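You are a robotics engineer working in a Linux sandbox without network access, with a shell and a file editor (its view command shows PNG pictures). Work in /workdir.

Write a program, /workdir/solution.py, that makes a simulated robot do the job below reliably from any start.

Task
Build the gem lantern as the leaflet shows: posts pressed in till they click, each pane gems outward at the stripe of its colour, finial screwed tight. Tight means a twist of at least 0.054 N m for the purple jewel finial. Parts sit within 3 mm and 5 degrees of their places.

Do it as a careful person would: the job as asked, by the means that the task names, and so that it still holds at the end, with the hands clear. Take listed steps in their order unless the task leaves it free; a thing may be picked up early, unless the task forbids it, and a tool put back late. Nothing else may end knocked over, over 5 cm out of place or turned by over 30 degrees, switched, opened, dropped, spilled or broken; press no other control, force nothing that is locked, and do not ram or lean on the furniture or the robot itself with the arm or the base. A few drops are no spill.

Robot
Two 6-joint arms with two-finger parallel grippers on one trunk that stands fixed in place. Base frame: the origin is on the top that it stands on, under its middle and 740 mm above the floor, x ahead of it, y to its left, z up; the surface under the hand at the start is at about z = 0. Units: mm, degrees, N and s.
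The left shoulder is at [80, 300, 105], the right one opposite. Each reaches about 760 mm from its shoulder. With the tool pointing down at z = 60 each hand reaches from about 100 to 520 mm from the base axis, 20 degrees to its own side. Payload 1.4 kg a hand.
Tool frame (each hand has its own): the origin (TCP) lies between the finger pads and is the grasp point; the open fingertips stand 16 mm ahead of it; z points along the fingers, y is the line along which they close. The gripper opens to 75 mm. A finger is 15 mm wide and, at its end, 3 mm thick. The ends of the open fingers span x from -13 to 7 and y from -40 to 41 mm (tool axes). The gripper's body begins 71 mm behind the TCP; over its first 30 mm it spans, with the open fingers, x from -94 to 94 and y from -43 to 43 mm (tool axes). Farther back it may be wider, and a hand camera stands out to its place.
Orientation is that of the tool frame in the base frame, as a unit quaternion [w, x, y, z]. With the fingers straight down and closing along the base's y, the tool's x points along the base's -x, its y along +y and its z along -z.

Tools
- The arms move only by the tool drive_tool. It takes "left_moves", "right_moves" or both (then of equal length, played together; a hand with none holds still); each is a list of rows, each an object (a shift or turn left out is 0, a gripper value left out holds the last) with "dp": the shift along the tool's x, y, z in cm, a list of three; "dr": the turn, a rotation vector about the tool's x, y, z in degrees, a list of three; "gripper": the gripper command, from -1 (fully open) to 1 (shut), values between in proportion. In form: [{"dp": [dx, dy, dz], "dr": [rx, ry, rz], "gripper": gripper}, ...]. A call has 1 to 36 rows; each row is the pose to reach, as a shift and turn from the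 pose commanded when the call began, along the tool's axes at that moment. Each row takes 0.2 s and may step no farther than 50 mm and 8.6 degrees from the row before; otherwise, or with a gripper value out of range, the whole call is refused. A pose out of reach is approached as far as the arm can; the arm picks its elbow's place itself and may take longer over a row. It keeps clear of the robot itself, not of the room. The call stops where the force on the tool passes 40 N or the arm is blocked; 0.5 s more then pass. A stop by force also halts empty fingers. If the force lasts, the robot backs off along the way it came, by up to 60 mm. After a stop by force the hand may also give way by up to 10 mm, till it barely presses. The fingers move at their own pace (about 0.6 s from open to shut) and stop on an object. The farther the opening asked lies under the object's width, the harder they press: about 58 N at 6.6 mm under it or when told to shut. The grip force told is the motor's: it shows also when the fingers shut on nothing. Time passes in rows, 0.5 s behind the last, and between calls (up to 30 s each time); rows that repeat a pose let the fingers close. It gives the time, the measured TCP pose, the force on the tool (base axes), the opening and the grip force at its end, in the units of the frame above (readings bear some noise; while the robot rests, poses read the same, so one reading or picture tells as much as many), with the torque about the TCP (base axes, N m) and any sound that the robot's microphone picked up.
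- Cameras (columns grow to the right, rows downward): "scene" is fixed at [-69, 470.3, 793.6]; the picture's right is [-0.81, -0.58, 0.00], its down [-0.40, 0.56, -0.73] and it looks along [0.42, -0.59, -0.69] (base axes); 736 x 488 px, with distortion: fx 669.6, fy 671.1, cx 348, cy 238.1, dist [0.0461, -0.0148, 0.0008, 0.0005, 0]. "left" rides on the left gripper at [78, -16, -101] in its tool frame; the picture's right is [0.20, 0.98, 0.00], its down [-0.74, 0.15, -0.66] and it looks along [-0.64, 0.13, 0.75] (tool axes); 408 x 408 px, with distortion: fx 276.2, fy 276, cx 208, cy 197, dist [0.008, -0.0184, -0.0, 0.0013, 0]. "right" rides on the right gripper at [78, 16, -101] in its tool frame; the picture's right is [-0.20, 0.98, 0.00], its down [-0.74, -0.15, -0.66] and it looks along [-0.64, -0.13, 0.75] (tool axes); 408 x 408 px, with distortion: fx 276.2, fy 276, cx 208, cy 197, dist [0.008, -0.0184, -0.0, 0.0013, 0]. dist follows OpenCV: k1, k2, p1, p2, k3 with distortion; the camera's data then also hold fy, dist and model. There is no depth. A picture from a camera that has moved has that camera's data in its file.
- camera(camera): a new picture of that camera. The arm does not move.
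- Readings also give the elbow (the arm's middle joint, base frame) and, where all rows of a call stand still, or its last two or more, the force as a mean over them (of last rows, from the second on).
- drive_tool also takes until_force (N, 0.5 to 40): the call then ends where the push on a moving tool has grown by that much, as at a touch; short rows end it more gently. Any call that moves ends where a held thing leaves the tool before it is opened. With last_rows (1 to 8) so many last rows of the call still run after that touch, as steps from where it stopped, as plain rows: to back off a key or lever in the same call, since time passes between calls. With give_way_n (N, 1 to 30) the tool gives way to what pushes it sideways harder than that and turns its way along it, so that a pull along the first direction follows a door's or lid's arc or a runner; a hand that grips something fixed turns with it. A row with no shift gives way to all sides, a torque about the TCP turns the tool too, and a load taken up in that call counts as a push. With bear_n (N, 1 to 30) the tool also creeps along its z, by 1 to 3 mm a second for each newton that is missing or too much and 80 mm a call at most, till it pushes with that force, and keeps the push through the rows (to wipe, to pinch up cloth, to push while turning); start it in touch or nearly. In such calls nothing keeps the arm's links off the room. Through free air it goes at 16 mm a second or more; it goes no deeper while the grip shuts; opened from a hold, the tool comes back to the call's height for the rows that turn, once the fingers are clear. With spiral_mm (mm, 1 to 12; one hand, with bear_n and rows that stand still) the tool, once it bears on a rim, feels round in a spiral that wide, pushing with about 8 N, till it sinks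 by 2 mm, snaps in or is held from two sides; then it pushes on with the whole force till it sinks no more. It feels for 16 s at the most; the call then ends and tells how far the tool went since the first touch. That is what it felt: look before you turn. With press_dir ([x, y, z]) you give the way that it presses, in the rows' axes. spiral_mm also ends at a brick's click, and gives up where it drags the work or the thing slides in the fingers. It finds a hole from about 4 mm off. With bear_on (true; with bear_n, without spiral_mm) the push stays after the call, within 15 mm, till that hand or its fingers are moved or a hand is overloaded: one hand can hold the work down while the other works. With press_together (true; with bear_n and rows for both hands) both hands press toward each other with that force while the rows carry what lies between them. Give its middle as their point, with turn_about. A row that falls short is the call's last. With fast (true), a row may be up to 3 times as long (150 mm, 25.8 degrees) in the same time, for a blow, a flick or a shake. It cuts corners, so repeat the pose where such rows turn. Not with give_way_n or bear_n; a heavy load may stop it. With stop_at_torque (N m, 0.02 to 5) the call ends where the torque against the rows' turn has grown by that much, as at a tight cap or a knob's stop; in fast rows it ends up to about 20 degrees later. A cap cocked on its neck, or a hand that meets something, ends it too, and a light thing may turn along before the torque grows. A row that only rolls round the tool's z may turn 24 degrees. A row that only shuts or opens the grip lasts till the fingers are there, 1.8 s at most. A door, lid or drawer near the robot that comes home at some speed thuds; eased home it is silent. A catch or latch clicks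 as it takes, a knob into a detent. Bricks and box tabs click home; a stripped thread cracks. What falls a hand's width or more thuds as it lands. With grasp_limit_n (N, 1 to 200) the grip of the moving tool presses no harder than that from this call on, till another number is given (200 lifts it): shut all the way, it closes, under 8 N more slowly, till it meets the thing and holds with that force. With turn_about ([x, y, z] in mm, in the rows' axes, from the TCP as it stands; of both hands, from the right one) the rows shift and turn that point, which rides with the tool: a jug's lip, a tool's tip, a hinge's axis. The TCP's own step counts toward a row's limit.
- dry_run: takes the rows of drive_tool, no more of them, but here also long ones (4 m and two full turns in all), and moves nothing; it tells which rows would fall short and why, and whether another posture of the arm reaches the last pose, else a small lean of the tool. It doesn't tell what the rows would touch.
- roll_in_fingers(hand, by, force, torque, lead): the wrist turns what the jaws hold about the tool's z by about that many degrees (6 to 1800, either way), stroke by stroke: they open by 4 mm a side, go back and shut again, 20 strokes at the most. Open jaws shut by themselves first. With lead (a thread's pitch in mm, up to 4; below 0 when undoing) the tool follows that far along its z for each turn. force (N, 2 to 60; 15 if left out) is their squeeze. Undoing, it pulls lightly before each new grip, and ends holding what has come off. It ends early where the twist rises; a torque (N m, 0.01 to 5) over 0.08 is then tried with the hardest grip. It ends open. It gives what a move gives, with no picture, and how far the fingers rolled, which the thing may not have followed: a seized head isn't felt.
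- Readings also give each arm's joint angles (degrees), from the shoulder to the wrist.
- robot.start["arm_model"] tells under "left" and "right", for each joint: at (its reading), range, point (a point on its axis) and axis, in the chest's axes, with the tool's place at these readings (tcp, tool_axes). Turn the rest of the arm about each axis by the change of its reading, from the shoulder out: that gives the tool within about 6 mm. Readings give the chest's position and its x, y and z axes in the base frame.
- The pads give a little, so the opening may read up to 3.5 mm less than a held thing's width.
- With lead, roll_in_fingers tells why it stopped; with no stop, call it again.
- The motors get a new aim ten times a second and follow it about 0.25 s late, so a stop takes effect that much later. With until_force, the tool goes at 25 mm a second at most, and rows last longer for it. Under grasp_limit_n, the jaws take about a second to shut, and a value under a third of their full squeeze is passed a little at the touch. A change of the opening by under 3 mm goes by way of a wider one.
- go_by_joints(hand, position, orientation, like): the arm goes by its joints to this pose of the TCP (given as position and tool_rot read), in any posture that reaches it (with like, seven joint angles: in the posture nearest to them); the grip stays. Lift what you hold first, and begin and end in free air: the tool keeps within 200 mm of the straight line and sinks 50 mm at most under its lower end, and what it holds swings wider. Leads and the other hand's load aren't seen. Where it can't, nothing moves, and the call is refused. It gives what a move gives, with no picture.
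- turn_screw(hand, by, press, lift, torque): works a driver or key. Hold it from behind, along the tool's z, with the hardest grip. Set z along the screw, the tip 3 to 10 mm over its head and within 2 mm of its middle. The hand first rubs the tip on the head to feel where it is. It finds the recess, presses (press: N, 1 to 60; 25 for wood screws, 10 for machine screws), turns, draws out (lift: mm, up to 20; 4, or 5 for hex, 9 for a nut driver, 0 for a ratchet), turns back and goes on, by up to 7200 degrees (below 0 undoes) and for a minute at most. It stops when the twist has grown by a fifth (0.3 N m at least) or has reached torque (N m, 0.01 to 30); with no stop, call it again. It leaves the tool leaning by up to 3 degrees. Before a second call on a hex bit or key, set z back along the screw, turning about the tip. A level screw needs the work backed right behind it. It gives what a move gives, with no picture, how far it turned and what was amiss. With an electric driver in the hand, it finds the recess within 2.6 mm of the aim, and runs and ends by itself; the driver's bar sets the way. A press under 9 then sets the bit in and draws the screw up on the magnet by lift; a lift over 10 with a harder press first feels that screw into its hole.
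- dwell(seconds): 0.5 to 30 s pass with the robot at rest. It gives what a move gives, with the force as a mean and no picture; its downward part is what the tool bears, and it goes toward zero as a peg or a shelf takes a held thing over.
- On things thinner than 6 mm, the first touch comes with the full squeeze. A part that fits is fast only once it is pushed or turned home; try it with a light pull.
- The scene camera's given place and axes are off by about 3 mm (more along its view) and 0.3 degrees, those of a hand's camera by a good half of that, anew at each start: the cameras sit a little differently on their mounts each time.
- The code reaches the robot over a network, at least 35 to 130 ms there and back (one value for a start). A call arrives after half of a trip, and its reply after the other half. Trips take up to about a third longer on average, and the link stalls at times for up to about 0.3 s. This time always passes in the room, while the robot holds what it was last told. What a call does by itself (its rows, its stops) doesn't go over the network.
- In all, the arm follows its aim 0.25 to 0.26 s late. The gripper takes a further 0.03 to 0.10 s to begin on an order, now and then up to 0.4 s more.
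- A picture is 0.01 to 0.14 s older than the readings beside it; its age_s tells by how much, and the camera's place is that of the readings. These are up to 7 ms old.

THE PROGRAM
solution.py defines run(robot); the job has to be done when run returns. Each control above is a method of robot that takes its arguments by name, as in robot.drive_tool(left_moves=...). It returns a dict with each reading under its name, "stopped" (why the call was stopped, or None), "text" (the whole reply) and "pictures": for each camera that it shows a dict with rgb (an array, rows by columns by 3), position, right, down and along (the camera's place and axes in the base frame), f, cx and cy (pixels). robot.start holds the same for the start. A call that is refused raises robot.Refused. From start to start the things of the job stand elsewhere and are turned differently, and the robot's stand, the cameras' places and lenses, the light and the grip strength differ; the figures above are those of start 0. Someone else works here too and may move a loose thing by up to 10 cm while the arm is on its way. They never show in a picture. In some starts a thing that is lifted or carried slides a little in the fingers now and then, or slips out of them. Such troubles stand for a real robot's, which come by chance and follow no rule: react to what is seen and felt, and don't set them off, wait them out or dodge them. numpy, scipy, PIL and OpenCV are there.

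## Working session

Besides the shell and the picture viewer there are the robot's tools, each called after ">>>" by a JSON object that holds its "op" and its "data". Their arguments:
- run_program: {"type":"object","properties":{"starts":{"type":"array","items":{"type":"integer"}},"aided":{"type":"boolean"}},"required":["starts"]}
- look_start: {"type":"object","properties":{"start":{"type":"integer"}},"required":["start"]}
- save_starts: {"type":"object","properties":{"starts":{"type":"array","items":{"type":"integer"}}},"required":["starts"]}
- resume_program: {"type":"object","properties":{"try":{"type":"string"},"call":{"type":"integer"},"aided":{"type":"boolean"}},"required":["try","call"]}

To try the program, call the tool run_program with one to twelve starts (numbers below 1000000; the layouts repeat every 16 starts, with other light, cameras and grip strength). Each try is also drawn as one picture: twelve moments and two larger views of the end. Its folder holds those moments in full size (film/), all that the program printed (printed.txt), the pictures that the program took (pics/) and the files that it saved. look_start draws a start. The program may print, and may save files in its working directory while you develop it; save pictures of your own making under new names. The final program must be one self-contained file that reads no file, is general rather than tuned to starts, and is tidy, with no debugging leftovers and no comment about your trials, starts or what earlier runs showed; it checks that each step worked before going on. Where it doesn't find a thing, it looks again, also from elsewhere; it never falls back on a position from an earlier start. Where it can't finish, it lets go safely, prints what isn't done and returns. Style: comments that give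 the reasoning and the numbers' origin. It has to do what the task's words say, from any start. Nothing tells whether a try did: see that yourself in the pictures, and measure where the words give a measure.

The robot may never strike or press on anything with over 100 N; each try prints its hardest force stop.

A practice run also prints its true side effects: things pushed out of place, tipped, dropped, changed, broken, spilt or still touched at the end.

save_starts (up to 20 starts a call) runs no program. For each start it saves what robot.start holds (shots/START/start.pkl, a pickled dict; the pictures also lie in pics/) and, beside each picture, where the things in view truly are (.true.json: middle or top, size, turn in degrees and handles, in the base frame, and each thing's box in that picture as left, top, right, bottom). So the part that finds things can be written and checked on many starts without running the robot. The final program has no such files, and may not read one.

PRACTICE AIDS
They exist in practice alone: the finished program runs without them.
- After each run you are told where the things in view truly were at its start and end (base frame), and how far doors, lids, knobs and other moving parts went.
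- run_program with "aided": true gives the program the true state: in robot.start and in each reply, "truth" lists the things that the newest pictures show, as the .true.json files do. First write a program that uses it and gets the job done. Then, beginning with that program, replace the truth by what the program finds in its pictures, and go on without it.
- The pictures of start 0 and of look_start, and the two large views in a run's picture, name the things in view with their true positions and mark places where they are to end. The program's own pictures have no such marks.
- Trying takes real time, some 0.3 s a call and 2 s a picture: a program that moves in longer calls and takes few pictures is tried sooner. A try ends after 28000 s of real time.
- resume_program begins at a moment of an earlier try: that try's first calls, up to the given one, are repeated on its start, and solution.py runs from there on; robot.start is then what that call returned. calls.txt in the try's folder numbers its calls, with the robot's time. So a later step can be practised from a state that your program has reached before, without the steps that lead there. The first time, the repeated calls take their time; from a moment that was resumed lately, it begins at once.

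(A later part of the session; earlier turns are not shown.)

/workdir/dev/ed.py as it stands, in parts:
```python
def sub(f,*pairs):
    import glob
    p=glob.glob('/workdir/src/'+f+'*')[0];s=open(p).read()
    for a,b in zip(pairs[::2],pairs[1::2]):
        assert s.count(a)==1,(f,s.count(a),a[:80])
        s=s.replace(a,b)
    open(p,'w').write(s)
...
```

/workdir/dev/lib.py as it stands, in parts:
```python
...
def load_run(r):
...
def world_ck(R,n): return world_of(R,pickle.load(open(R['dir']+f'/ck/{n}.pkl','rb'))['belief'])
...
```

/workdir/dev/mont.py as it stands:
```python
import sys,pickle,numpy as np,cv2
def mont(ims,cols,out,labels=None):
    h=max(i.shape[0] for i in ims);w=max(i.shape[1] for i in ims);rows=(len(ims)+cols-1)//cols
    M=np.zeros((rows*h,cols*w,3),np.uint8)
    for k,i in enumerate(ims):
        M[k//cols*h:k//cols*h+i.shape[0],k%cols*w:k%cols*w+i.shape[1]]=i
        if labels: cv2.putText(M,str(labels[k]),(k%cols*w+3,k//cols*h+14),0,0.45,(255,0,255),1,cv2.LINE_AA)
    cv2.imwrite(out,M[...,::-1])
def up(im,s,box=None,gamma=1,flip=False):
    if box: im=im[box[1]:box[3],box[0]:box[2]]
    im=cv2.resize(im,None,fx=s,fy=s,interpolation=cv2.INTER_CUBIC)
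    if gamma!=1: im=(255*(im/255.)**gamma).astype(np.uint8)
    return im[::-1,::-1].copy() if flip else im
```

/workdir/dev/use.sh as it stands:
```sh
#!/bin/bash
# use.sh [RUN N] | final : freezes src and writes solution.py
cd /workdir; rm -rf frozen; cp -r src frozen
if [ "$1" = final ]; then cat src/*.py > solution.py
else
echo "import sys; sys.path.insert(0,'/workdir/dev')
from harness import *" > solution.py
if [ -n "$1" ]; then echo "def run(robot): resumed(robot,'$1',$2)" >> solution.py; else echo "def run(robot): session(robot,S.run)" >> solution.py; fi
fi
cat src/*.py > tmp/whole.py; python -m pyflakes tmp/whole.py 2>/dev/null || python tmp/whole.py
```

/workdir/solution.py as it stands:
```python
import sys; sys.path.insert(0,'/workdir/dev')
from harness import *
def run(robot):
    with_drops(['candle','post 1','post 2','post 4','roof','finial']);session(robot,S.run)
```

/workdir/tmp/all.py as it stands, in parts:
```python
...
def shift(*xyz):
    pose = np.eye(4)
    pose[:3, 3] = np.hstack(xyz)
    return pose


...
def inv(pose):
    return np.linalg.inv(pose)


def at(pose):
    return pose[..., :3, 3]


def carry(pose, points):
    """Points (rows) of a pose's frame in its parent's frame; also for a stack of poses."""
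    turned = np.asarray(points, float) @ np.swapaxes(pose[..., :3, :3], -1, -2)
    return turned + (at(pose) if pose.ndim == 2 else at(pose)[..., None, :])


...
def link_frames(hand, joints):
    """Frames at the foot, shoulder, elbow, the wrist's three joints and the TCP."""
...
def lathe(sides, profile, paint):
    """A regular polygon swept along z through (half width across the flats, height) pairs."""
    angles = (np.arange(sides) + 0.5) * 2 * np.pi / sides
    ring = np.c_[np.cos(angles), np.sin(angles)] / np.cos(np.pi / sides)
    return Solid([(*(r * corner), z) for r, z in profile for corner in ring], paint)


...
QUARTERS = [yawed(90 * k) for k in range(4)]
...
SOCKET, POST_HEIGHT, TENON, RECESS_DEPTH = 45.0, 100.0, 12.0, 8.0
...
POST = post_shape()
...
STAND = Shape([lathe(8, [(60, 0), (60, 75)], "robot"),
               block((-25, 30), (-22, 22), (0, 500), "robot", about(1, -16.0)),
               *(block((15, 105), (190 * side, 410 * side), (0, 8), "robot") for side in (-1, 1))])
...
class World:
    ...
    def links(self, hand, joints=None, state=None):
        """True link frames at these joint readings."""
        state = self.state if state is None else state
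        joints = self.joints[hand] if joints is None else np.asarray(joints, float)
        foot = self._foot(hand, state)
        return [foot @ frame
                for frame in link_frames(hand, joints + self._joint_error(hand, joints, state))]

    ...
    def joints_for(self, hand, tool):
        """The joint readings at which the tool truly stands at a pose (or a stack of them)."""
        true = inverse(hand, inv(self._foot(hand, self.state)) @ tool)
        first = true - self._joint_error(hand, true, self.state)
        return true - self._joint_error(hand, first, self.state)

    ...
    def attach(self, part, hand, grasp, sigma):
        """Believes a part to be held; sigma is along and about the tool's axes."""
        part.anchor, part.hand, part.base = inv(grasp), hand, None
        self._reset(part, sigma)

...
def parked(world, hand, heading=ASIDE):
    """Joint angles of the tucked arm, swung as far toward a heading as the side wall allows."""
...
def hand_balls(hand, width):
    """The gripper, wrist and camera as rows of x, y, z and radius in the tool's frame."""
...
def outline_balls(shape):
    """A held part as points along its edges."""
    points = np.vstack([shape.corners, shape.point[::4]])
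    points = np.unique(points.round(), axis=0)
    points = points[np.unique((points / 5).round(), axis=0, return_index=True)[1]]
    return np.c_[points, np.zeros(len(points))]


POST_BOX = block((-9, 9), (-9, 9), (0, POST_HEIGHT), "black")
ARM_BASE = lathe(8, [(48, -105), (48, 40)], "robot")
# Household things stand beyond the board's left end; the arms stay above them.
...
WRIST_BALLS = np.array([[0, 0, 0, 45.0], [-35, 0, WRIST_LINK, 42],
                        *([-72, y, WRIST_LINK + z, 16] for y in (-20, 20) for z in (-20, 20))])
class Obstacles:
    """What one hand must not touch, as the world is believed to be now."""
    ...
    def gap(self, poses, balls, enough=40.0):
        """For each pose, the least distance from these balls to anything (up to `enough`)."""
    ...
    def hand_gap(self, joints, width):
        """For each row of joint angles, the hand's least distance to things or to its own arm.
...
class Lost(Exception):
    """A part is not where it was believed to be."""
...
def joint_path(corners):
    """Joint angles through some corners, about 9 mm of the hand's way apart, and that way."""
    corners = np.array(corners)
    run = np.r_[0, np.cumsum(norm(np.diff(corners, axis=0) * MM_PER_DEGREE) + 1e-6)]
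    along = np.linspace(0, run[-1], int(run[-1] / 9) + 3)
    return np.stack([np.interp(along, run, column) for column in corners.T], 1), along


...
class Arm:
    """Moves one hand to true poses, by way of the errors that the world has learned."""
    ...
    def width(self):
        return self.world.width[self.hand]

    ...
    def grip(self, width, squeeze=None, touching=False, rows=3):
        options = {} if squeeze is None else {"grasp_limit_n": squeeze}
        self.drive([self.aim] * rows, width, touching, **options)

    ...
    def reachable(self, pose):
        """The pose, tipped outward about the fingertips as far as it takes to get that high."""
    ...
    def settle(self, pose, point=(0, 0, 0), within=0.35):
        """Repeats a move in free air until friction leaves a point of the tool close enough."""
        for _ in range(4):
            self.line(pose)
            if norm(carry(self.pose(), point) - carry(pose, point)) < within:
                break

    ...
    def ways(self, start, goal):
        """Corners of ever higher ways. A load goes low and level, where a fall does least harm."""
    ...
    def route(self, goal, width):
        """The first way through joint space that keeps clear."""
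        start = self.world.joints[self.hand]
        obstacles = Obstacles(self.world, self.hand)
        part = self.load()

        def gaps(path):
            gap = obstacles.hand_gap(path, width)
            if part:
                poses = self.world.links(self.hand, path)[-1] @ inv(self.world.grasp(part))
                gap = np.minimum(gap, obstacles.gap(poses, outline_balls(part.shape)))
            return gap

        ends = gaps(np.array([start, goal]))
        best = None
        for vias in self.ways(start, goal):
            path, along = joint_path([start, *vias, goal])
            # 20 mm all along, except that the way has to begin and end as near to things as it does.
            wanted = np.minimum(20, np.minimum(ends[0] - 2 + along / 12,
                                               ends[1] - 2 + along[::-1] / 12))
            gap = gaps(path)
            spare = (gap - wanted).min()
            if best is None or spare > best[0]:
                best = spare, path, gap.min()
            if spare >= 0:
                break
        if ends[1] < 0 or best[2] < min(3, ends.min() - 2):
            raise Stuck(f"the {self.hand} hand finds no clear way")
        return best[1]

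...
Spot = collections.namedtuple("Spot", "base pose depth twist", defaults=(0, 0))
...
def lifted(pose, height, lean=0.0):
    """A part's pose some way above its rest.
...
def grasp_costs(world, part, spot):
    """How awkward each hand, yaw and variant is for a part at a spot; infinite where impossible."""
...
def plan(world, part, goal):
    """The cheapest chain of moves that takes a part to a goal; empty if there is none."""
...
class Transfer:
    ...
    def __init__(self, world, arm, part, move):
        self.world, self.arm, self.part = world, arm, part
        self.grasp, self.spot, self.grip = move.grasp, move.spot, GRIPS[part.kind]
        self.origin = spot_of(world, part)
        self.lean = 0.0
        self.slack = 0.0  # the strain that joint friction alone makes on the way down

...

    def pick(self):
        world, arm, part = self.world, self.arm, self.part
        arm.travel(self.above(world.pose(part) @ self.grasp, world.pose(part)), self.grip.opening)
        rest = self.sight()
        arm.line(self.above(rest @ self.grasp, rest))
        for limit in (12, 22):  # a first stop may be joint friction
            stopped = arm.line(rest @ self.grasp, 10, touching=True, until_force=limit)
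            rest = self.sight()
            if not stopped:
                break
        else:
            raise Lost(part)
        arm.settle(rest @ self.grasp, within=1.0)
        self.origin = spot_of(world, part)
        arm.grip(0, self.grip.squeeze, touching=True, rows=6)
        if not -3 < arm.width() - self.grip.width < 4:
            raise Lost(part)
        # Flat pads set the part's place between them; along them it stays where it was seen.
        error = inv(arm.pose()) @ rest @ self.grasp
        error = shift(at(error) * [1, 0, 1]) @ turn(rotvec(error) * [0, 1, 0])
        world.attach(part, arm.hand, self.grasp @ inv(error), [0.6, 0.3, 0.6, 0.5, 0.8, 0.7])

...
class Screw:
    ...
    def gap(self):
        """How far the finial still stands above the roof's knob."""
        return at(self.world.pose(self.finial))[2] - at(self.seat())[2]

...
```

```bash
cd /workdir/dev && cat > t38.py <<'E'
from lib import *
for h,q in (('left',[91.8,7.6,99.7,72.1,103,-47]),('right',[76.6,-39.1,152.7,33.3,119.3,30.9]),('right',[36.3,-66.4,153.2,34.9,121.9,17.6]),('right',[34.1,-72,159.8,27.4,120.1,16.1]),('right',[35.1,-68.2,157.7,29,124,17.5])):
    F=link_frames(h,np.array(q));B=hand_balls(h,34);P=carry(F[-1],B[:,:3])
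    print(h,'cam',P[-1].round())
    for nm,sol,pose in [('pole',STAND.solids[1],np.eye(4)),('foot',STAND.solids[0],np.eye(4)),('plate',STAND.solids[2],np.eye(4)),('base',ARM_BASE,F[0])]:
        pl=sol.planes@inv(pose);d=(P@pl[:,:3].T+pl[:,3]).max(1)-B[:,3]
        W=carry(F[3],WRIST_BALLS[:,:3]);d2=(W@pl[:,:3].T+pl[:,3]).max(1)-WRIST_BALLS[:,3]
        print('   ',nm,d.min().round(),B[d.argmin()].round(),'wrist',d2.min().round())
E
python t38.py; grep -E "^205 " ../runs/025_start68/out.txt | cut -c1-400; grep "out of reach" ../runs/024_start52/out.txt | cut -c1-400
```

```text
left cam [147.  91. 241.]
    pole 19.0 [-84. -32. -80.  20.] wrist 52.0
    foot 38.0 [-18. -22.   3.   0.] wrist 160.0
    plate 152.0 [-57.  36. -42.   0.] wrist 227.0
    base 143.0 [  86.  -18. -111.   21.] wrist 214.0
right cam [  41. -187.   75.]
    pole 88.0 [ -3.  32. -80.  14.] wrist 86.0
    foot 86.0 [ -3.  32. -80.  14.] wrist 107.0
    plate 46.0 [  86.   18. -111.   21.] wrist 174.0
    base 37.0 [  86.   18. -111.   21.] wrist 77.0
right cam [ 118. -234.  104.]
    pole 183.0 [ -3.  32. -80.  14.] wrist 176.0
    foot 165.0 [ -44.    0. -170.   40.] wrist 168.0
    plate 75.0 [  86.   18. -111.   21.] wrist 225.0
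    base 17.0 [  86.   18. -111.   21.] wrist 88.0
right cam [ 128. -232.   84.]
    pole 184.0 [ -3.  32. -80.  14.] wrist 180.0
    foot 167.0 [ -44.    0. -170.   40.] wrist 170.0
    plate 55.0 [  86.   18. -111.   21.] wrist 203.0
    base 26.0 [  86.   18. -111.   21.] wrist 66.0
right cam [ 129. -232.   89.]
    pole 186.0 [ -3.  32. -80.  14.] wrist 178.0
    foot 167.0 [ -44.    0. -170.   40.] wrist 170.0
    plate 60.0 [  86.   18. -111.   21.] wrist 211.0
    base 27.0 [  86.   18. -111.   21.] wrist 74.0
205 L check_loose_parts>find>examine>close_ups>look_at>travel>follow 36  t359 [119.9  19.  121.7] F [ 0.5 -1.1  0.4] tz -0.03 w 74.8 g0  left hand out of reach, approached as far as the arm can: row 32 (row 32: the arm would meet the robot's body; short by 12.0 mm and 3.0 degrees)
312 R pick>travel>follow 23  t535 [ 208.9 -320.6  350.3] F [ 0.8 -0.6 -2.4] tz 0.03 w 42.5 g0  right hand out of reach, approached as far as the arm can: row 8 (row 8: the arm can't take that pose from this posture; short by 5.0 mm and 1.0 degrees)
```

```bash
cd /workdir && cat > dev/sl.sh <<'E'
#!/bin/bash
# sl.sh RUN fromline toline
sed -n $2,$3p /workdir/runs/$1/out.txt | grep -vE "^CK|board|plinth 0|plinth 1|${4:-^CK}" | sed -E 's/ dcam \[[^]]*\]//; s/ sd\[[^]]*\]//; s/ +/ /g; s/\[ /[/g; s/check_loose_parts>//; s/>travel>follow/>tr/; s/close_ups>look_at/cu/; s/ tz [-0-9.]+//' | cut -c1-${W:-160}
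E
chmod +x dev/sl.sh; grep -n "^! " runs/026_start86/out.txt | cut -c1-120 | tail -9; n=$(grep -n "TESTDROP post 4" runs/026_start86/out.txt | cut -d: -f1); dev/sl.sh 026_start86 $n $((n+62)) 'roof 0|finial 0'
```

```text
517:! Lost the post 2; looking for it
717:! TESTDROP post 4 0.59 [  2.2 153.9  73.4] r[ -0.2   0.1 -50.8]
723:! Lost the post 4; looking for it
801:! The left hand finds no clear way
855:! The left hand finds no clear way
901:! The left hand finds no clear way
953:! The left hand finds no clear way
954:! Gave up: the left hand finds no clear way
956:! Not done: post 4, blue pane, yellow pane, red pane, green pane, roof, finial
! TESTDROP post 4 0.59 [2.2 153.9 73.4] r[-0.2 0.1 -50.8]
326 L seat_post>hover>travel>grip 3 t680 [261.9 299.3 165.5] F [-0.3 0.4 -0.7] w 32.3 g0 
327 L seat_post>hover>travel>grip 6 t682 [261.9 299.4 165.5] F [-0.1 0.1 -0.3] w 0.0 g44 
 TRUE yellow gem pane [96. 190. 58.] -90.0 2
328 L back_off>grip 3 t683 [261.9 299.5 165.5] F [-0.1 0.1 -0.1] w 33.6 g0 
329 L back_off>line 3 t684 [261.9 299.5 165.5] F [-0.3 0.2 0. ] w 33.6 g0 
! Lost the post 4; looking for it
330 PIC scene check_plinth>look
331 L find>confirm>cu>tr 20 t689 [171.8 243.8 196.4] F [0.2 0.5 0.6] w 74.9 g0 
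332 PIC left find>confirm>cu>look
 post 4 0.31 [-46.3 44.4 33. ] r[0. 0. -89.] 
 post 4 0.32 [-46.3 44.4 33. ] r[0. 0. -89.] 
333 L find>sightings>sweep>park>tr 17 t694 [222.4 394.3 321.5] F [-0.3 0.3 0.5] w 74.9 g0 
334 PIC scene find>sightings>sweep
 fits post 4 [-5.2 -192. 25. ] [(0.0, 0, 83), (0.0, 0, 64), (0.0, 0, 70)]
 fits post 4 [-56.2 -150. 25. ] [(0.0, 0, 92), (-2.6, 0.24, 89), (-5.6, 0.38, 87)]
 fits post 4 [18.8 162. 25. ] [(36.2, 0.93, 92), (35.2, 0.95, 88), (32.7, 0.93, 88)]
 fits post 4 [-56.2 -51. 25. ] [(3.4, 0.64, 16), (1.7, 0.57, 9), (1.3, 0.49, 163)]
 fits post 4 [-50.2 54. 25. ] [(4.0, 0.58, 15), (-0.7, 0.46, 160), (-1.2, 0.5, 17)]
 fits post 4 [-77.2 -216. 25. ] [(0.0, 0, 105), (0.0, 0, 105), (0.0, 0, 109)]
335 L find>examine>cu>tr 17 t704 [272.8 341.8 115.5] F [-0.1 0.2 0.4] w 74.9 g0 
336 PIC left find>examine>cu>look
 fits post 4 [42.7 178.4 23.9] [(95.5, 0.95, 89), (95.0, 0.97, 88), (77.8, 0.95, 88)]
 fits post 4 [15.8 162. 25. ] [(86.9, 0.96, 89), (82.7, 0.97, 88), (74.8, 0.96, 87)]
337 L find>examine>cu>tr 22 t713 [283.8 301.7 158.8] F [-0.9 -0.1 -0.2] w 74.9 g0 
338 PIC left find>examine>cu>look
EXAMINED post 4 True [3.2 147.9 25.5] r[45.3 35. 34.5] [6.1 152.7 17.8] r[45.6 34.7 37.4]
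PLAN post 4 [('left', 2.9, 110), ('right', 3.0, 50)]
339 L pick>tr 11 t718 [283.8 312.1 53.4] F [-0.1 0.4 0.5] w 34.2 g0 
340 PIC left pick>sight>look
 post 4 0.87 [6.8 153. 17.6] r[45.3 35.1 37.9] 
 post 4 0.88 [6.8 153. 17.5] r[45.3 35.1 37.7] 
341 L pick>line 3 t720 [283.9 312.5 52.7] F [-0.7 -0.4 -0.2] w 34.2 g0 
342 L pick>line 6 until_force=12 t722 [286. 313.3 29.7] F [-2.7 -0.2 4.3] w 34.1 g0 
343 PIC left pick>sight>look
 post 4 0.90 [6.9 153.1 17.4] r[45.3 35.1 37.8] 
 post 4 0.93 [7.1 153.3 17.1] r[45.3 35.1 37.7] 
344 L pick>settle>line 3 t723 [285.7 313.7 29.7] F [-3.2 -0.2 4.4] w 34.1 g0 
345 L pick>settle>line 3 t724 [285.7 312.7 30. ] F [-4.4 0.4 5. ] w 33.8 g0 
346 L pick>settle>line 3 t726 [285.7 313.2 29.5] F [-2.2 -0.6 6.9] w 34.2 g0 
347 L pick>settle>line 3 t727 [285.9 313.1 29.2] F [-3.9 -0.4 8.2] w 34.2 g0 
348 L pick>grip 6 grasp_limit_n=200 t729 [285.8 312.3 27.9] F [-0.9 0. 5. ] w 16.9 g60 
349 L lift>bring 10 t731 [281.8 312. 51. ] F [0.1 0.1 -1.2] w 16.9 g60 
350 L put_back>hover>tr 7 t736 [284.9 313.1 46.2] F [1.1 0.2 0.2] w 16.9 g60 
351 PIC left put_back>hover>watch>look
 post 4 0.89 [5.7 153.1 35.3] r[44.9 35.6 39. ] own [0.3 0.5 -0.3 -0.5 -0.2 -0.3]
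 post 4 0.92 [5.4 152.8 35.5] r[44.9 35.6 38.9] own [0.8 0.4 -0.7 -0.4 -0.3 -0.4]
352 PIC scene put_back>hover>look
```

```bash
cd /workdir/dev && cat > t39.py <<'E'
from lib import *
R=load_run('026_start86');w=world_ck(R,338);part=w.posts[3]
goal=Spot(w.plinth, QUARTERS[1] @ shift(SOCKET, SOCKET, 0), TENON)
ms=plan(w,part,goal)
for m in ms: print(m.hand,m.cost,at(m.spot.pose),m.spot.pose[:3,2],at(m.grasp))
m=ms[0];a=Arm(w,m.hand);P=w.pose(part)
w.joints[m.hand]=w.joints_for(m.hand,shift(0,0,28)@P@m.grasp);w.joints['right']=parked(w,'right');w.attach(part,m.hand,m.grasp,[.1]*6)
T=lifted(m.spot.pose,16)@m.grasp;g=w.joints_for(m.hand,a.reachable(T));print(w.joints[m.hand],g)
O=Obstacles(w,m.hand)
for v in a.ways(w.joints[m.hand],g):
    path,al=joint_path([w.joints[m.hand],*v,g]);h=O.hand_gap(path,17);p=O.gap(w.links(m.hand,path)[-1]@inv(m.grasp),outline_balls(POST))
    print((h[[0,-1]],p[[0,-1]]) if not len(v) else '',h.min().round(),p.min().round(),end='; ')
c=grasp_costs(w,part,Spot(None,P));print(np.isfinite(c).sum((1,2)))
E
python t39.py
```

```text
left 2.8765106547944725 [-110. -260.    9.] [-1.  0.  0.] [-12.52   0.    22.26]
right 3.0312706978918733 [-45.  45.   0.] [0. 0. 1.] [-11.13   0.    90.14]
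[  0.39 -15.04 132.49  47.67 103.57  36.2 ] [  78.61   36.72   73.34   74.33   70.38 -101.98]
(array([19.18, 20.09]), array([ 2.02, 11.  ])) -9.0 -10.0;  -9.0 -10.0;  -9.0 -10.0;  -9.0 -8.0;  -9.0 -9.0;  -9.0 -9.0;  -9.0 -10.0;  -9.0 -9.0;  -8.0 -9.0;  -8.0 -9.0;  -9.0 -9.0;  -9.0 -9.0;  -9.0 -9.0;  -9.0 -9.0;  -9.0 -9.0;  -9.0 -9.0;  -9.0 -9.0;  -9.0 -10.0;  -9.0 -9.0;  -8.0 -8.0;  -8.0 -9.0;  -9.0 -10.0;  -9.0 -9.0;  -9.0 -8.0;  -8.0 -8.0;  -9.0 -9.0;  -9.0 -9.0;  -9.0 -9.0;  -9.0 -10.0;  -9.0 -9.0;  -8.0 -9.0;  -8.0 -9.0;  -9.0 -8.0;  -9.0 -8.0;  -8.0 -9.0;  -9.0 -9.0;  -8.0 -9.0;  -9.0 -9.0;  -9.0 -9.0;  -8.0 -9.0;  -9.0 -9.0;  -8.0 -9.0;  -9.0 -9.0;  -9.0 -8.0;  -8.0 -9.0;  -8.0 -9.0;  -9.0 -9.0;  -8.0 -9.0;  -9.0 -8.0;  -8.0 -9.0;  -8.0 -8.0;  -6.0 -7.0;  -8.0 -9.0;  -9.0 -9.0;  -8.0 -9.0;  -7.0 -8.0;  -6.0 -8.0;  -8.0 -8.0;  -9.0 -9.0;  -9.0 -9.0;  -7.0 -9.0;  -2.0 -7.0;  -8.0 -8.0;  -1.0 -7.0;  -4.0 -7.0;  -6.0 -8.0;  9.0 -1.0;  -9.0 -8.0;  -9.0 -9.0;  -4.0 -8.0;  5.0 -1.0;  2.0 -1.0;  -8.0 -8.0;  -8.0 -9.0;  -4.0 -8.0;  9.0 -1.0;  17.0 -1.0;  -9.0 -8.0;  5.0 -1.0;  17.0 -1.0;  1.0 -1.0;  -8.0 -8.0;  18.0 -1.0;  17.0 -1.0;  18.0 -1.0;  16.0 -1.0;  17.0 -1.0;  2.0 -1.0;  18.0 -1.0;  17.0 -1.0;  18.0 -1.0;  -8.0 -10.0;  -9.0 -9.0;  -8.0 -8.0;  -8.0 -9.0;  -8.0 -8.0;  1.0 -8.0;  1.0 -7.0;  16.0 -1.0;  9.0 -1.0;  16.0 -1.0;  19.0 -1.0;  18.0 -1.0; [0 4]
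```

```bash
cd /workdir && grep -nE "^! |STOP force|PLAN post 2|EXAMINED post 2 True" runs/026_start87/out.txt | cut -c1-150 | tail -32 | head -20; n=$(grep -n "EXAMINED post 2 True" runs/026_start87/out.txt | head -1| cut -d: -f1); W=150 dev/sl.sh 026_start87 $n $((n+62)) 'roof 0|finial 0|PIC'
```

```text
131:! TESTDROP candle 0.64 [  65.6 -122.6  158.9] r[-4.7  0.7 52. ]
137:! Lost the candle; looking for it
250:! TESTDROP post 1 0.66 [ 39.9  -9.1 108.5] r[  0.4   0.  -75. ]
255:! Lost the post 1; looking for it
338:PLAN post 2 [('right', 0.7, 15)]
353:! TESTDROP post 2 0.19 [-26.5 151.   77.2] r[  0.5   0.9 -19.1]
359:! Lost the post 2; looking for it
386:EXAMINED post 2 True [ 80.7 143.1  24.8] r[-56.4  -6.7 177.6] [ 83.7 158.9  39.4] r[ -53.7  -16.8 -160. ]
388:PLAN post 2 [('right', 3.9, 50)]
446:! Lost the post 2; looking for it
477:EXAMINED post 2 True [-47.6 -43.1  58.5] r[-4.2  8.2 19.6] [-45.4 -41.8 132.2] r[  0.4   0.4 -92.6]
479:PLAN post 2 [('right', 4.3, 120), ('right', 3.4, 65)]
534:PLAN post 2 [('right', 3.1, 65)]
732:! Lost the post 2; looking for it
763:EXAMINED post 2 True [-35.8 -81.   40.8] r[42.4 38.5 61. ] [-37.1 -80.7  41.9] r[39.4 41.6 47.2]
765:PLAN post 2 [('right', 3.0, 110), ('right', 3.7, 40)]
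831:! Lost the post 2; looking for it
862:EXAMINED post 2 True [-37.7 -80.8  43.9] r[47.1 32.2 31.7] [-37.3 -83.1  42. ] r[44.  36.7 41.1]
864:PLAN post 2 [('right', 3.0, 110), ('right', 3.7, 40)]
932:! The right hand finds no clear way
EXAMINED post 2 True [80.7 143.1 24.8] r[-56.4 -6.7 177.6] [83.7 158.9 39.4] r[-53.7 -16.8 -160. ]
PLAN post 2 [('right', 3.9, 50)]
169 R pick>tr 16 t344 [337.5 -68.1 62.8] F [1. 1.2 -0.1] w 34.0 g0 
 post 2 0.79 [80.3 156.9 40. ] r[-54. -15.3 -161. ] 
 post 2 0.74 [79.6 156.7 40.2] r[-54. -15.3 -161. ] 
171 R pick>line 3 t346 [334.5 -67.4 65.9] F [1.1 0.8 -0.9] w 34.0 g0 
172 R pick>line 8 until_force=12 t348 [333.9 -68.5 34. ] F [-0.4 -0.1 1. ] w 34.0 g0 
 post 2 0.52 [80.3 156.8 40. ] r[-54. -15.3 -161. ] 
 post 2 0.67 [81.6 156.7 40.6] r[-53.6 -15. -160.3] 
174 R pick>settle>line 3 t350 [335.2 -68.3 31.9] F [0.4 -0. 0.2] w 34.0 g0 
175 R pick>settle>line 3 t351 [336.8 -66.9 31.9] F [-1. -1.4 0.2] w 34.0 g0 
176 R pick>settle>line 3 t352 [336.3 -67.6 32.7] F [0.8 1.1 -0.3] w 34.0 g0 
177 R pick>grip 6 grasp_limit_n=200 t354 [336.6 -68.3 32.4] F [0.6 1.1 0. ] w 17.4 g59 
178 R lift>bring 10 t357 [336.2 -69.2 58.5] F [0.4 0.1 -1.2] w 17.4 g59 
179 R seat_post>hover>tr 36 t366 [272.2 -294.3 147.5] F [0.8 -0.2 0.6] w 17.4 g59 
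180 R seat_post>hover>tr 9 t369 [272. -259.8 124. ] F [-0.2 -0.3 -0.2] w 17.4 g60 
 post 2 0.67 [-42.8 -44.6 57.4] r[-1.2 -0.6 90.4] own [-0.9 -0.3 1.8 -0. 0.9 -0.5]
 post 2 0.67 [-43.1 -44.8 59.3] r[-0.8 -0.7 90.5] own [0.4 -0.1 0.5 0.3 1. -0.4]
 post 2 0.65 [-42.7 -44.7 57.3] r[-1.3 -0.6 90.4] own [-1. -0.2 1.8 -0.1 0.9 -0.6]
183 R seat_post>enter>approach>line 4 t371 [270.7 -259.2 119.5] F [1.2 -1.2 -0.3] w 17.4 g59 
 post 2 0.62 [-45.2 -44.8 52.3] r[0.2 -0.2 89.6] own [-1. -0.3 1.8 -0.1 0.9 -0.5]
 post 2 0.64 [-45.3 -44.6 52.3] r[0.3 -0.4 89.7] own [-1. -0.3 1.9 0. 1.1 -0.6]
185 R seat_post>enter>approach>align>settle>line 3 t372 [269.9 -259.9 114.6] F [-0.4 0.5 0.1] w 17.4 g58 
186 R seat_post>enter>approach>align>settle>line 3 t374 [270.2 -259.6 114.4] F [-1. -0.1 -0.2] w 17.4 g59 
187 R seat_post>enter>approach>align>settle>line 3 t375 [271. -260.2 114.1] F [0.3 -0.3 -0.8] w 17.4 g58 
188 R seat_post>enter>approach>align>settle>line 3 t376 [270.8 -260.3 114.6] F [-0.2 0.9 -0.3] w 17.4 g59 
189 R seat_post>enter>lower>line 6 t378 [269.8 -259.4 109.5] F [0.1 0.4 0.6] w 17.4 g59 
 strain at 8.5: 1.4 slack 0.0 [0.6 0.5 9.7]
190 R seat_post>enter>lower>line 4 t379 [269.7 -259.4 105.7] F [-0.4 -0.4 -0.2] w 17.4 g59 
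 strain at 5.0: 0.8 slack 0.0 [0.7 0.5 5.9]
191 R seat_post>lower>line 5 t381 [269.8 -259.4 101.7] F [0.2 -0.1 0.5] w 17.4 g59 
 strain at 0.5: 1.5 slack 0.0 [0.6 0.5 1.8]
192 R seat_post>bring 9 t383 [269.8 -260.9 98.7] F [-0.4 0.8 8.3] w 17.4 g59 
193 R seat_post>bring 9 t386 [269.8 -259.3 102.3] F [-0.8 0.7 -0.4] w 17.4 g59 
194 R seat_post>bring 15 t389 [269.8 -261.9 97.8] F [-0.9 0.4 16.7] w 17.4 g58 
195 R seat_post>bring 15 t393 [269.5 -259. 101.6] F [-0.7 0.3 -0.3] w 17.4 g59 
196 R seat_post>bring 22 t398 [268.9 -263.1 96.5] F [0.7 -1.7 27.2] w 17.4 g59 
197 R seat_post>bring 22 t403 [269.5 -259. 101.5] F [-1. 0.2 -0.2] w 17.4 g59 
198 R seat_post>bring 29 t409 [268.4 -264.7 94.4] F [0.1 -2.5 37.1] w 17.4 g58 
199 R seat_post>bring 29 t416 [270. -259.4 101.5] F [-0.6 0.6 0.3] w 17.4 g59 
200 R put_back>rise>bring 10 t418 [270.4 -259.2 126.9] F [0.4 -0.3 -1. ] w 17.4 g59 
201 R put_back>set_down 16 until_force=8 t423 [270.4 -257. 101.3] F [0.7 -0.5 -0.4] w 17.4 g59 STOP stopped in row 12 (right hand): the force on the t
202 R back_off>grip 3 t425 [270. -258.2 101. ] F [-0.3 0. -0.4] w 34.3 g0 
203 R back_off>line 3 t426 [270. -258.2 101. ] F [-0.5 0.3 -0.1] w 34.3 g0 
! Lost the post 2; looking for it
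```

```bash
cd /workdir && grep -nE "^! |PLAN post 1|EXAMINED post 1" runs/026_start93/out.txt | cut -c1-150 | sed -n 3,40p; n=$(grep -n "TESTDROP post 1" runs/026_start93/out.txt | head -1| cut -d: -f1); W=150 dev/sl.sh 026_start93 $n $((n+44)) 'roof 0|finial 0'
```

```text
238:PLAN post 1 [('right', 1.0, 15)]
258:! TESTDROP post 1 0.36 [  2.1  59.  112.1] r[ -11.2  -19.5 -103.2]
263:! Lost the post 1; looking for it
378:EXAMINED post 1 False [-30.3 404.7  22.5] r[ -56.    11.  -174.2] 
391:EXAMINED post 1 False [-33.8 444.9   4.6] r[ -57.2   -2.9 -161.9] 
406:EXAMINED post 1 False [ 39.7 422.8  15.3] r[ 56.6  -1.2 -24.3] 
452:EXAMINED post 1 False [-142.9 -267.5    7.1] r[53.6 20.  16.8] 
468:EXAMINED post 1 False [359.8 459.8   4. ] r[ -52.8  -19.4 -155.5] 
503:EXAMINED post 1 False [ -6.1 243.8 121.1] r[-2.5  3.8 10.2] 
521:! The post 1 is nowhere to be seen
574:EXAMINED post 1 False [-64.2  54.5  23.5] r[-8.5 -7.3 68. ] 
598:EXAMINED post 1 False [247.1 420.3  16.3] r[-54.2  18.4 166.5] 
610:EXAMINED post 1 False [188.4 479.3  -5.1] r[ 44.9 -32.7 -46.3] 
662:EXAMINED post 1 False [ -53.1 -228.4   14.3] r[ -49.3  -28.3 -148.7] 
695:EXAMINED post 1 False [-129.3  439.9    9. ] r[ 55.1 -13.1 -40.7] 
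709:EXAMINED post 1 False [ 54.6 425.    9.5] r[ 55.5 -12.  -33.7] 
739:EXAMINED post 1 False [ 70.7 319.6  21.5] r[ -57.1   -3.5 -174.8] 
770:EXAMINED post 1 False [355.3 456.9   5.7] r[ -52.1  -20.7 -155.1] 
803:EXAMINED post 1 False [-27.6 248.8 137.6] r[  1.9   2.3 -82.8] 
821:! The post 1 is nowhere to be seen
882:EXAMINED post 1 False [164.7 427.4  21.3] r[ 51.5 -23.5 -28.3] 
894:EXAMINED post 1 False [262.8 424.   11.5] r[-42.1  38.  138. ] 
940:EXAMINED post 1 True [ -47.1 -244.     2.9] r[ -56.3   -6.9 -169.5] [ -49.8 -231.6    4.4] r[ -54.5  -17.4 -147.8]
942:PLAN post 1 []
943:! Neither hand can take the post 1 to its place
950:PLAN post 1 []
951:! Neither hand can take the post 1 to its place
952:! Gave up: neither hand can take the post 1 to its place
954:! Not done: post 1, post 2, post 3, post 4, blue pane, yellow pane, red pane, green pane, roof, finial
! TESTDROP post 1 0.36 [2.1 59. 112.1] r[-11.2 -19.5 -103.2]
117 R seat_post>hover>travel>grip 3 t217 [289.5 -13.2 206.8] F [0.4 0.5 0.1] w 32.1 g0 
118 R seat_post>hover>travel>grip 6 t219 [290.5 -13.3 206.8] F [-1.1 -1.4 -1.3] w 0.0 g44 
119 R back_off>grip 3 t220 [290.4 -13.3 206.9] F [-0.1 -0.2 -0.2] w 33.9 g0 
120 R back_off>line 3 t222 [290.4 -13.3 206.9] F [-0.4 -0.4 -0.2] w 33.9 g0 
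! Lost the post 1; looking for it
121 PIC scene check_plinth>look
122 R find>confirm>cu>tr 18 t226 [306.2 -83. 214.9] F [-0.1 -0.2 -0.2] w 74.6 g0 
123 PIC right find>confirm>cu>look
 post 1 0.24 [45.1 -45. 33. ] r[0. 0. 89.9] 
 post 1 0.20 [45.1 -45. 33. ] r[0. 0. 89.9] 
124 R find>sightings>sweep>park>tr 17 t230 [223.5 -394.4 321. ] F [-0.2 0.2 0.7] w 74.6 g0 
125 PIC scene find>sightings>sweep
 fits post 1 [-50.4 51. 25. ] [(2.2, 0.45, 6), (1.9, 0.49, 174), (1.1, 0.43, 5)]
 fits post 1 [-50.4 -54. 25. ] [(7.0, 0.88, 21), (4.9, 0.7, 26), (3.7, 0.64, 24)]
 fits post 1 [-50.4 -234. 25. ] [(-2.0, 0.37, 94), (-3.8, 0.35, 88), (-5.3, 0.29, 87)]
 fits post 1 [51.6 -45. 25. ] [(-2.4, 0.48, 93), (-2.8, 0.39, 90), (-4.2, 0.35, 95)]
 fits post 1 [6.6 243. 25. ] [(1.2, 0.98, 9), (0.9, 0.71, 11), (0.0, 0, 7)]
 fits post 1 [54.6 45. 25. ] [(4.5, 0.62, 86), (2.6, 0.55, 82), (-1.3, 0.53, 90)]
126 R find>sightings>sweep>park>tr 15 t238 [213.5 -193. 322.7] F [0.3 -0.1 -0.5] w 74.6 g0 
127 L find>sightings>sweep>park>tr 15 t242 [212.7 190.8 320. ] F [0.2 0.7 0.5] w 75.0 g0 
128 PIC scene find>sightings>sweep
 fits post 1 [-50.4 51. 25. ] [(6.0, 0.63, 3), (3.7, 0.67, 3), (3.3, 0.52, 2)]
 fits post 1 [-50.4 -51. 25. ] [(2.1, 0.58, 168), (2.0, 0.64, 31), (1.3, 0.52, 15)]
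 fits post 1 [-56.4 -237. 25. ] [(0.0, 0, 92), (0.0, 0, 92), (0.0, 0, 88)]
 fits post 1 [51.6 -45. 25. ] [(6.3, 0.64, 86), (4.2, 0.65, 94), (3.2, 0.59, 86)]
 fits post 1 [6.6 243. 25. ] [(0.0, 0, 10), (0.0, 0, 7), (0.0, 0, 10)]
 fits post 1 [54.6 45. 25. ] [(0.7, 0.58, 90), (-1.0, 0.4, 88), (-1.4, 0.38, 85)]
129 R find>sightings>sweep>park>tr 21 t251 [113. -481.6 324.2] F [0.3 0.4 0.3] w 74.6 g0 
130 L find>sightings>sweep>park>tr 21 t255 [102. 481.2 323.6] F [1. -0.4 0.2] w 75.0 g0 
131 PIC scene find>sightings>sweep
 fits post 1 [-50.4 51. 25. ] [(5.9, 0.66, 7), (2.3, 0.5, 3), (2.0, 0.52, 7)]
 fits post 1 [27.6 339. 25. ] [(0.8, 0.42, 92), (0.1, 0.47, 84), (-0.9, 0.43, 87)]
 fits post 1 [-50.4 -51. 25. ] [(2.3, 0.49, 162), (1.1, 0.43, 12), (1.0, 0.58, 161)]
 fits post 1 [-287.4 -462. 25. ] [(-29.3, 0.0, 93), (-29.6, 0.07, 94), (-31.0, 0.0, 93)]
 fits post 1 [51.6 -45. 25. ] [(-1.7, 0.38, 88), (-2.1, 0.35, 95), (-2.3, 0.46, 89)]
 fits post 1 [6.6 243. 25. ] [(0.6, 0.69, 13), (0.0, 0, 12), (0.0, 0, 7)]
132 L find>sightings>survey>look_at>park>tr 12 t263 [224.7 392.6 324.8] F [-0.3 0.6 0.7] w 75.0 g0 
133 R find>sightings>survey>look_at>tr 21 t268 [249.2 -195.3 227.5] F [0.2 -0.2 1. ] w 74.6 g0 
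134 PIC right find>sightings>survey>look_at>look
```

```bash
cd /workdir/dev && cat ed.py; sed -n 76,108p lib.py; cat t35.py
```

```text
def sub(f,*pairs):
    import glob
    p=glob.glob('/workdir/src/'+f+'*')[0];s=open(p).read()
    for a,b in zip(pairs[::2],pairs[1::2]):
        assert s.count(a)==1,(f,s.count(a),a[:80])
        s=s.replace(a,b)
    open(p,'w').write(s)
def between(f,a,b,new):
    import glob
    p=glob.glob('/workdir/src/'+f+'*')[0];s=open(p).read();i=s.index(a);j=s.index(b,i) if b else len(s)
    open(p,'w').write(s[:i]+new+s[j:])
def load_run(r):
    d=(glob.glob(f'/workdir/runs/{r}') or sorted(glob.glob(f'/workdir/runs/{r}*')))[0]
    if glob.glob(d+'/rec.pkl'): R=pickle.load(open(d+'/rec.pkl','rb'))
    else:
        R=dict(pics=[],log=[]);f=open(d+'/rec2.pkl','rb')
        while True:
            try: k,v=pickle.load(f)
            except Exception: break
            R['pics' if k=='pic' else 'log'].append(v)
        files=[g for g in sorted(glob.glob(d+'/pics/*.png'),key=lambda g:int(g.split('/')[-1].split('_')[0])) if '/000_' not in g]
        for v,g in zip(R['pics'],files): v['data']=Lazy(v['data'],file=g);assert v['camera'] in g
    R['start']=pickle.load(open(d+'/start.pkl','rb'));R['dir']=d;return R
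def dec(w,v):
    if isinstance(v,tuple) and v and v[0]=='part': return [q for q in w.parts if q.name==v[1]][0]
    if isinstance(v,tuple) and v and v[0]=='spot': return Spot(*[dec(w,x) for x in v[1]])
    return v
def world_of(R,b):
    w=World(FakeRobot(R['start']))
    w.state=b['state'].copy();w.spread=b['spread'].copy();w.stand=b['stand'].copy();w.mount=dict(b['mount']);w.told=dict(b['told']);w.joints=dict(b['joints']);w.width=dict(b['width'])
    for p,q in zip(w.parts,b['parts']): p.__dict__.update({k:dec(w,v) for k,v in q.items()})
    return w
def world_at(R,n):
    d=[d for d in R['pics'] if d['n']<=n][-1];return world_of(R,d['belief']),Picture(d['camera'],d['data'])
def world_ck(R,n): return world_of(R,pickle.load(open(R['dir']+f'/ck/{n}.pkl','rb'))['belief'])
def ideal_world(s):
    w=World(FakeRobot(pickle.load(open(f'/workdir/shots/{s}/start.pkl','rb'))));T=truth_things(s)
    O=[t for t in T if 'plinth' in t['name']][0]['centre'];w.stand=shift(-O[0],-O[1],0)
    w.put(w.plinth,shift(0,0,33),[.1]*6)
    for p,y in zip(w.posts,RACK_Y): w.put(p,shift(RACK_X,y,RACK_TOP),[.1]*6)
    for c,y in zip(("blue", "yellow", "green", "red"), HOLDER_Y): w.put(w.panes[c],shift(HOLDER_X, y, BOARD_TOP) @ yawed(180)@about(1,2.),[.1]*6)
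    t=[t for t in T if 'gem lantern leaflet' in t['name']]
    w.put(w.leaflet,w.stand@shift(t[0]['centre'][:2],0)@yawed(t[0]['yaw']+90)@shift(-96,0,0) if t else shift(215,20,0),[.1]*6)
    return w
from lib import *
import time
for d in sorted(sum((glob.glob('/workdir/runs/'+a) for a in sys.argv[1:]),[])):
    R=load_run(d.split('/')[-1]);L={x[0]:x for x in R['log']};out=[]
    for p in R['pics']:
        if 'hover>watch' in p['who']:
            w,_=world_at(R,p['n']);h=p['camera'];goal=w.joints[h].copy();w.hear([L[k][3] for k in range(1,p['n']-1) if L[k][1]!='camera'][-1]);a=Arm(w,h);part=a.load();o=[]
            for low in (0,1):
                if not low: a.low_ways=lambda s,g:[]
                else: del a.low_ways
                t=time.process_time();path=a.route(goal,a.width());t=time.process_time()-t
                P=w.links(h,path)[-1]@inv(w.grasp(part));z=carry(P,part.shape.corners)[...,2].min(1)
                o.append('%.0f/%.0f'%(z.max(),tilt_of(P).max()))
            out.append(part.name[:2]+' '+'>'.join(dict.fromkeys(o))+(' %.1fs'%t if t>.5 else ''))
    print(d[-7:],' | '.join(out))
```

```bash
cd /workdir/dev && cat > t40.py <<'E'
from lib import *
import os
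rows=[]
for d in sorted(glob.glob('/workdir/runs/02[3-6]*')):
    R=load_run(d.split('/')[-1])
    for n,name,kw,r in R['log']:
        if name=='camera': continue
        h='left' if 'left_moves' in kw else 'right'
        q=np.delete(r[h+'_joint angles'],2);F=link_frames(h,q);B=hand_balls(h,r[h+'_width']);P=carry(F[-1],B[:,:3]);o=[]
        for sol,pose in [(STAND.solids[1],np.eye(4)),(STAND.solids[0],np.eye(4)),(STAND.solids[2+(h=='left')],np.eye(4)),(ARM_BASE,F[0])]:
            pl=sol.planes@inv(pose);o.append(((P@pl[:,:3].T+pl[:,3]).max(1)-B[:,3]).min())
        if min(o)<50: rows.append((min(o),d[-11:],n,np.round(o),'MEET' if 'meet the robot' in r['text'] else '',carry(inv(F[0]),P[-1]).round()))
last=None
for r in sorted(rows,key=lambda r:(r[1],r[2])):
    k=(r[1],tuple((r[3]/10).round()))
    if k!=last and not r[1].endswith(('80','87')): print(r[1:])
    last=k
print([r[1:] for r in rows if r[4]][::25])
E
python t40.py | cut -c1-600 | tail -30
```

```text
('025_start68', 232, array([ 36.,  25., 104., 159.]), '', array([223., 100., 151.]))
('025_start68', 233, array([ 36.,  27., 105., 160.]), '', array([223., 100., 153.]))
('025_start68', 234, array([ 22.,   8., 112., 163.]), '', array([232.,  87., 124.]))
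('025_start68', 235, array([ 32.,  20., 106., 160.]), '', array([225.,  98., 139.]))
('025_start68', 236, array([ 32.,  19., 105., 161.]), '', array([225., 100., 137.]))
('025_start68', 237, array([ 39.,  39., 103., 158.]), '', array([222., 100., 166.]))
('025_start69', 134, array([205., 202., 140.,  46.]), '', array([101., -33., 107.]))
('025_start69', 138, array([204., 202., 140.,  45.]), '', array([102., -34., 106.]))
('025_start69', 159, array([243., 233., 140.,  36.]), '', array([85., -5., 97.]))
('025_start69', 182, array([292., 276., 141.,  44.]), '', array([104.,  22., 105.]))
('025_start69', 384, array([165., 167., 122.,  46.]), '', array([112.,  51.,  46.]))
('025_start69', 387, array([166., 166.,  88.,  46.]), '', array([111.,  52.,  12.]))
('025_start69', 390, array([166., 167.,  87.,  45.]), '', array([110.,  51.,  11.]))
('025_start69', 392, array([166., 166.,  86.,  46.]), '', array([111.,  51.,  10.]))
('025_start69', 393, array([165., 166., 113.,  45.]), '', array([111.,  51.,  37.]))
('025_start76', 150, array([203., 201., 142.,  41.]), '', array([101., -35., 102.]))
('025_start76', 176, array([245., 234., 141.,  42.]), '', array([ 91., -10., 103.]))
('026_start84', 118, array([192., 193., 143.,  49.]), '', array([102., -47., 110.]))
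('026_start84', 841, array([121., 132.,  43.,  55.]), '', array([139.,  73., -33.]))
('026_start84', 844, array([121., 132.,  43.,  54.]), '', array([138.,  73., -33.]))
('026_start86', 120, array([ 79.,  51.,  43., 101.]), '', array([184., 131., 108.]))
('026_start86', 123, array([ 78.,  51.,  32., 103.]), '', array([185., 131.,  97.]))
('026_start86', 148, array([ 52.,  34., 243., 307.]), '', array([391.,  24.,  21.]))
('026_start86', 184, array([359., 321., 114.,  50.]), '', array([118., -19., 111.]))
('026_start86', 193, array([200., 198., 138.,  46.]), '', array([101., -40., 107.]))
('026_start86', 263, array([430., 392.,  49., 107.]), '', array([ 186., -126.,   84.]))
('026_start86', 266, array([434., 396.,  50., 110.]), '', array([ 194., -127.,   64.]))
('026_start86', 267, array([435., 397.,  50., 116.]), '', array([ 195., -127.,   64.]))
('026_start86', 268, array([432., 394.,  48., 113.]), '', array([ 193., -128.,   91.]))
[('025_start68', 205, array([ 12.,  31., 130., 143.]), 'MEET', array([206.,  93., 136.])), ('026_start80', 373, array([91., 87., 45., 34.]), 'MEET', array([101.,  44., -31.])), ('026_start80', 478, array([90., 86., 46., 35.]), 'MEET', array([103.,  45., -30.])), ('026_start87', 293, array([184., 167.,  57.,  25.]), 'MEET', array([ 94.,  19., -19.])), ('026_start87', 320, array([183., 164.,  56.,  29.]), 'MEET', array([ 98.,  16., -20.])), ('026_start87', 348, array([184., 166.,  60.,  27.]), 'MEET', array([ 96.,  16., -16.])), ('026_start87', 375, array([186., 168.,  60.,  27.]), 'MEET', array
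```

```bash
cd /workdir/dev && python - <<'E'
from ed import *
sub('50','''ARM_BASE = lathe(8, [(48, -105), (48, 40)], "robot")''','''# An arm's foot, with the ring round it that the controller keeps the hand out of.
ARM_BASE = lathe(16, [(90, -105), (90, -10), (48, 40)], "robot")''')
sub('60','best[2] < min(3, ends.min() - 2)','best[2] < min(3, ends.min() - 4)')
sub('85','''        self.world, self.arm, self.part = world, arm, part
''','''        self.world, self.arm, self.part, self.move = world, arm, part, move
''','''    def pick(self):
''','''    def missed(self):
        """The fingers didn't get round the part; another grasp is preferred next time."""
        self.part.failed.append(self.move)
        return Lost(self.part)

    def pick(self):
''','''        else:
            raise Lost(part)
        arm.settle(rest @ self.grasp, within=1.0)
''','''        else:
            raise self.missed()
        arm.settle(rest @ self.grasp, within=1.0)
''','''        if not -3 < arm.width() - self.grip.width < 4:
            raise Lost(part)
''','''        if not -3 < arm.width() - self.grip.width < 4:
            raise self.missed()
''')
E
cd .. && dev/use.sh && grep -n "Lost\|nowhere\|TESTDROP" runs/026_start84/out.txt | cut -c1-120
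```

```text
168:! TESTDROP candle 0.12 [  68.9 -125.9   40.1] r[-0.5 -1.3 -9.8]
175:! Lost the candle; looking for it
276:! TESTDROP post 1 0.08 [-43.5 158.6  58.9] r[ 0.1  0.3 -0. ]
282:! Lost the post 1; looking for it
382:! TESTDROP post 2 0.22 [-19.  168.8  76.8] r[ -2.1   0.2 -21. ]
387:! Lost the post 2; looking for it
574:! TESTDROP post 4 0.58 [-10.9 164.   71.4] r[0.5 0.2 0.2]
579:! Lost the post 4; looking for it
866:! The post 4 is nowhere to be seen
1164:! The post 4 is nowhere to be seen
1492:! The post 4 is nowhere to be seen
1918:! TESTDROP roof 0.93 [  0.2 -16.6 156.8] r[ 0.6 -0.1 84.3]
1924:! Lost the roof; looking for it
2030:! TESTDROP finial 0.23 [ -39.7 -297.3   92. ] r[ 2.9 -1.6 16.5]
2036:! Lost the finial; looking for it
```

```bash
cd /workdir && grep -nE "EXAMINED post 4" runs/026_start84/out.txt | cut -c1-130 | tail -4; W=150 dev/sl.sh 026_start84 579 640 'roof 0|finial 0|>tr' | head -40
```

```text
1399:EXAMINED post 4 False [ 29.6 388.4  23.3] r[-53.9  18.1 178.8] 
1413:EXAMINED post 4 False [ 91.3 469.5  -5.2] r[ 19.7 -51.3 -71.8] 
1424:EXAMINED post 4 False [221.7 404.3  12.9] r[38.8 42.1 46. ] 
1550:EXAMINED post 4 True [-13.7 166.   21.7] r[ 1.1 -0.5 89.4] [-10.7 165.   21.1] r[-0.2 -0.1  0.3]
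! Lost the post 4; looking for it
275 PIC scene check_plinth>look
277 PIC left find>confirm>cu>look
 post 4 0.41 [-45.6 43.6 33. ] r[0. 0. 0.7] 
 post 4 0.64 [-58.1 57.7 34.3] r[-0.6 -6.5 0.6] 
279 PIC scene find>sightings>sweep
 fits post 4 [-263.1 -165. 25. ] [(4.6, 0.55, 90), (2.5, 0.51, 91), (1.8, 0.46, 91)]
 fits post 4 [144.9 18. 25. ] [(0.6, 0.43, 6), (0.0, 0, 6), (0.0, 0, 174)]
 fits post 4 [147.9 123. 25. ] [(0.0, 0, 95), (0.0, 0, 99), (0.0, 0, 81)]
 fits post 4 [-47.1 54. 25. ] [(0.0, 0, 72), (0.0, 0, 108), (0.0, 0, 74)]
 fits post 4 [-53.1 -48. 25. ] [(2.0, 0.86, 94), (0.1, 0.42, 82), (0.0, 0, 82)]
 fits post 4 [294.9 414. 25. ] [(6.9, 0.56, 93), (6.0, 0.53, 89), (5.8, 0.61, 91)]
282 PIC scene find>sightings>sweep
 fits post 4 [144.9 18. 25. ] [(5.1, 0.5, 9), (0.0, 0, 6), (0.0, 0, 175)]
 fits post 4 [147.9 123. 25. ] [(0.0, 0, 25), (0.0, 0, 155), (0.0, 0, 16)]
 fits post 4 [-47.1 54. 25. ] [(0.9, 0.48, 83), (0.0, 0, 81), (0.0, 0, 96)]
 fits post 4 [-77.1 -210. 25. ] [(0.0, 0, 87), (0.0, 0, 96), (-2.9, 0.21, 80)]
 fits post 4 [252.9 411. 25. ] [(9.1, 0.63, 104), (7.8, 0.71, 110), (7.7, 0.63, 74)]
 fits post 4 [-53.1 -48. 25. ] [(3.4, 0.47, 82), (2.0, 0.51, 100), (0.0, 0, 80)]
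285 PIC scene find>sightings>sweep
 fits post 4 [144.9 18. 25. ] [(0.0, 0, 81), (0.0, 0, 73), (0.0, 0, 100)]
 fits post 4 [-275.1 -180. 25. ] [(8.2, 0.55, 159), (7.8, 0.54, 160), (5.3, 0.53, 18)]
 fits post 4 [147.9 123. 25. ] [(0.0, 0, 4), (0.0, 0, 176), (0.0, 0, 9)]
 fits post 4 [-47.1 54. 25. ] [(0.3, 0.51, 111), (0.0, 0, 72), (0.0, 0, 108)]
 fits post 4 [-53.1 -51. 25. ] [(0.1, 0.46, 88), (-1.4, 0.49, 87), (-1.9, 0.5, 100)]
 fits post 4 [297.9 414. 25. ] [(6.1, 0.53, 98), (5.4, 0.53, 77), (4.9, 0.5, 104)]
288 PIC left find>examine>cu>look
 fits post 4 [299.1 436.4 4.2] [(5.4, 0.45, 11), (1.1, 0.47, 165), (0.2, 0.4, 171)]
290 PIC left find>examine>cu>look
 fits post 4 [299.1 436.4 4.2] [(-1.7, 0.35, 81), (-2.7, 0.33, 81), (-2.9, 0.37, 77)]
 fits post 4 [291.9 411. 25. ] [(-7.4, 0.35, 94), (-7.6, 0.32, 85), (-9.8, 0.29, 87)]
292 PIC left find>examine>cu>look
 fits post 4 [299.1 436.4 4.2] [(-7.7, 0.35, 89), (-9.2, 0.34, 88), (-9.6, 0.34, 90)]
 fits post 4 [294.9 408. 25. ] [(-2.9, 0.38, 96), (-5.2, 0.35, 81), (-6.9, 0.33, 99)]
EXAMINED post 4 False [252.4 423.8 16.6] r[53.6 14.4 -11.8] 
294 PIC left find>sightings>survey>look_at>look
 fits post 4 [48.9 159. 25. ] [(15.7, 0.61, 93), (13.9, 0.62, 84), (10.4, 0.56, 97)]
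 fits post 4 [162.9 -192. 25. ] [(0.0, 0, 93), (0.0, 0, 85), (0.0, 0, 77)]
 fits post 4 [153.9 -42. 25. ] [(0.9, 0.71, 77), (0.0, 0, 79), (0.0, 0, 100)]
 fits post 4 [-17.1 -120. 25. ] [(4.5, 0.68, 179), (1.3, 0.66, 5), (0.9, 0.52, 178)]
```

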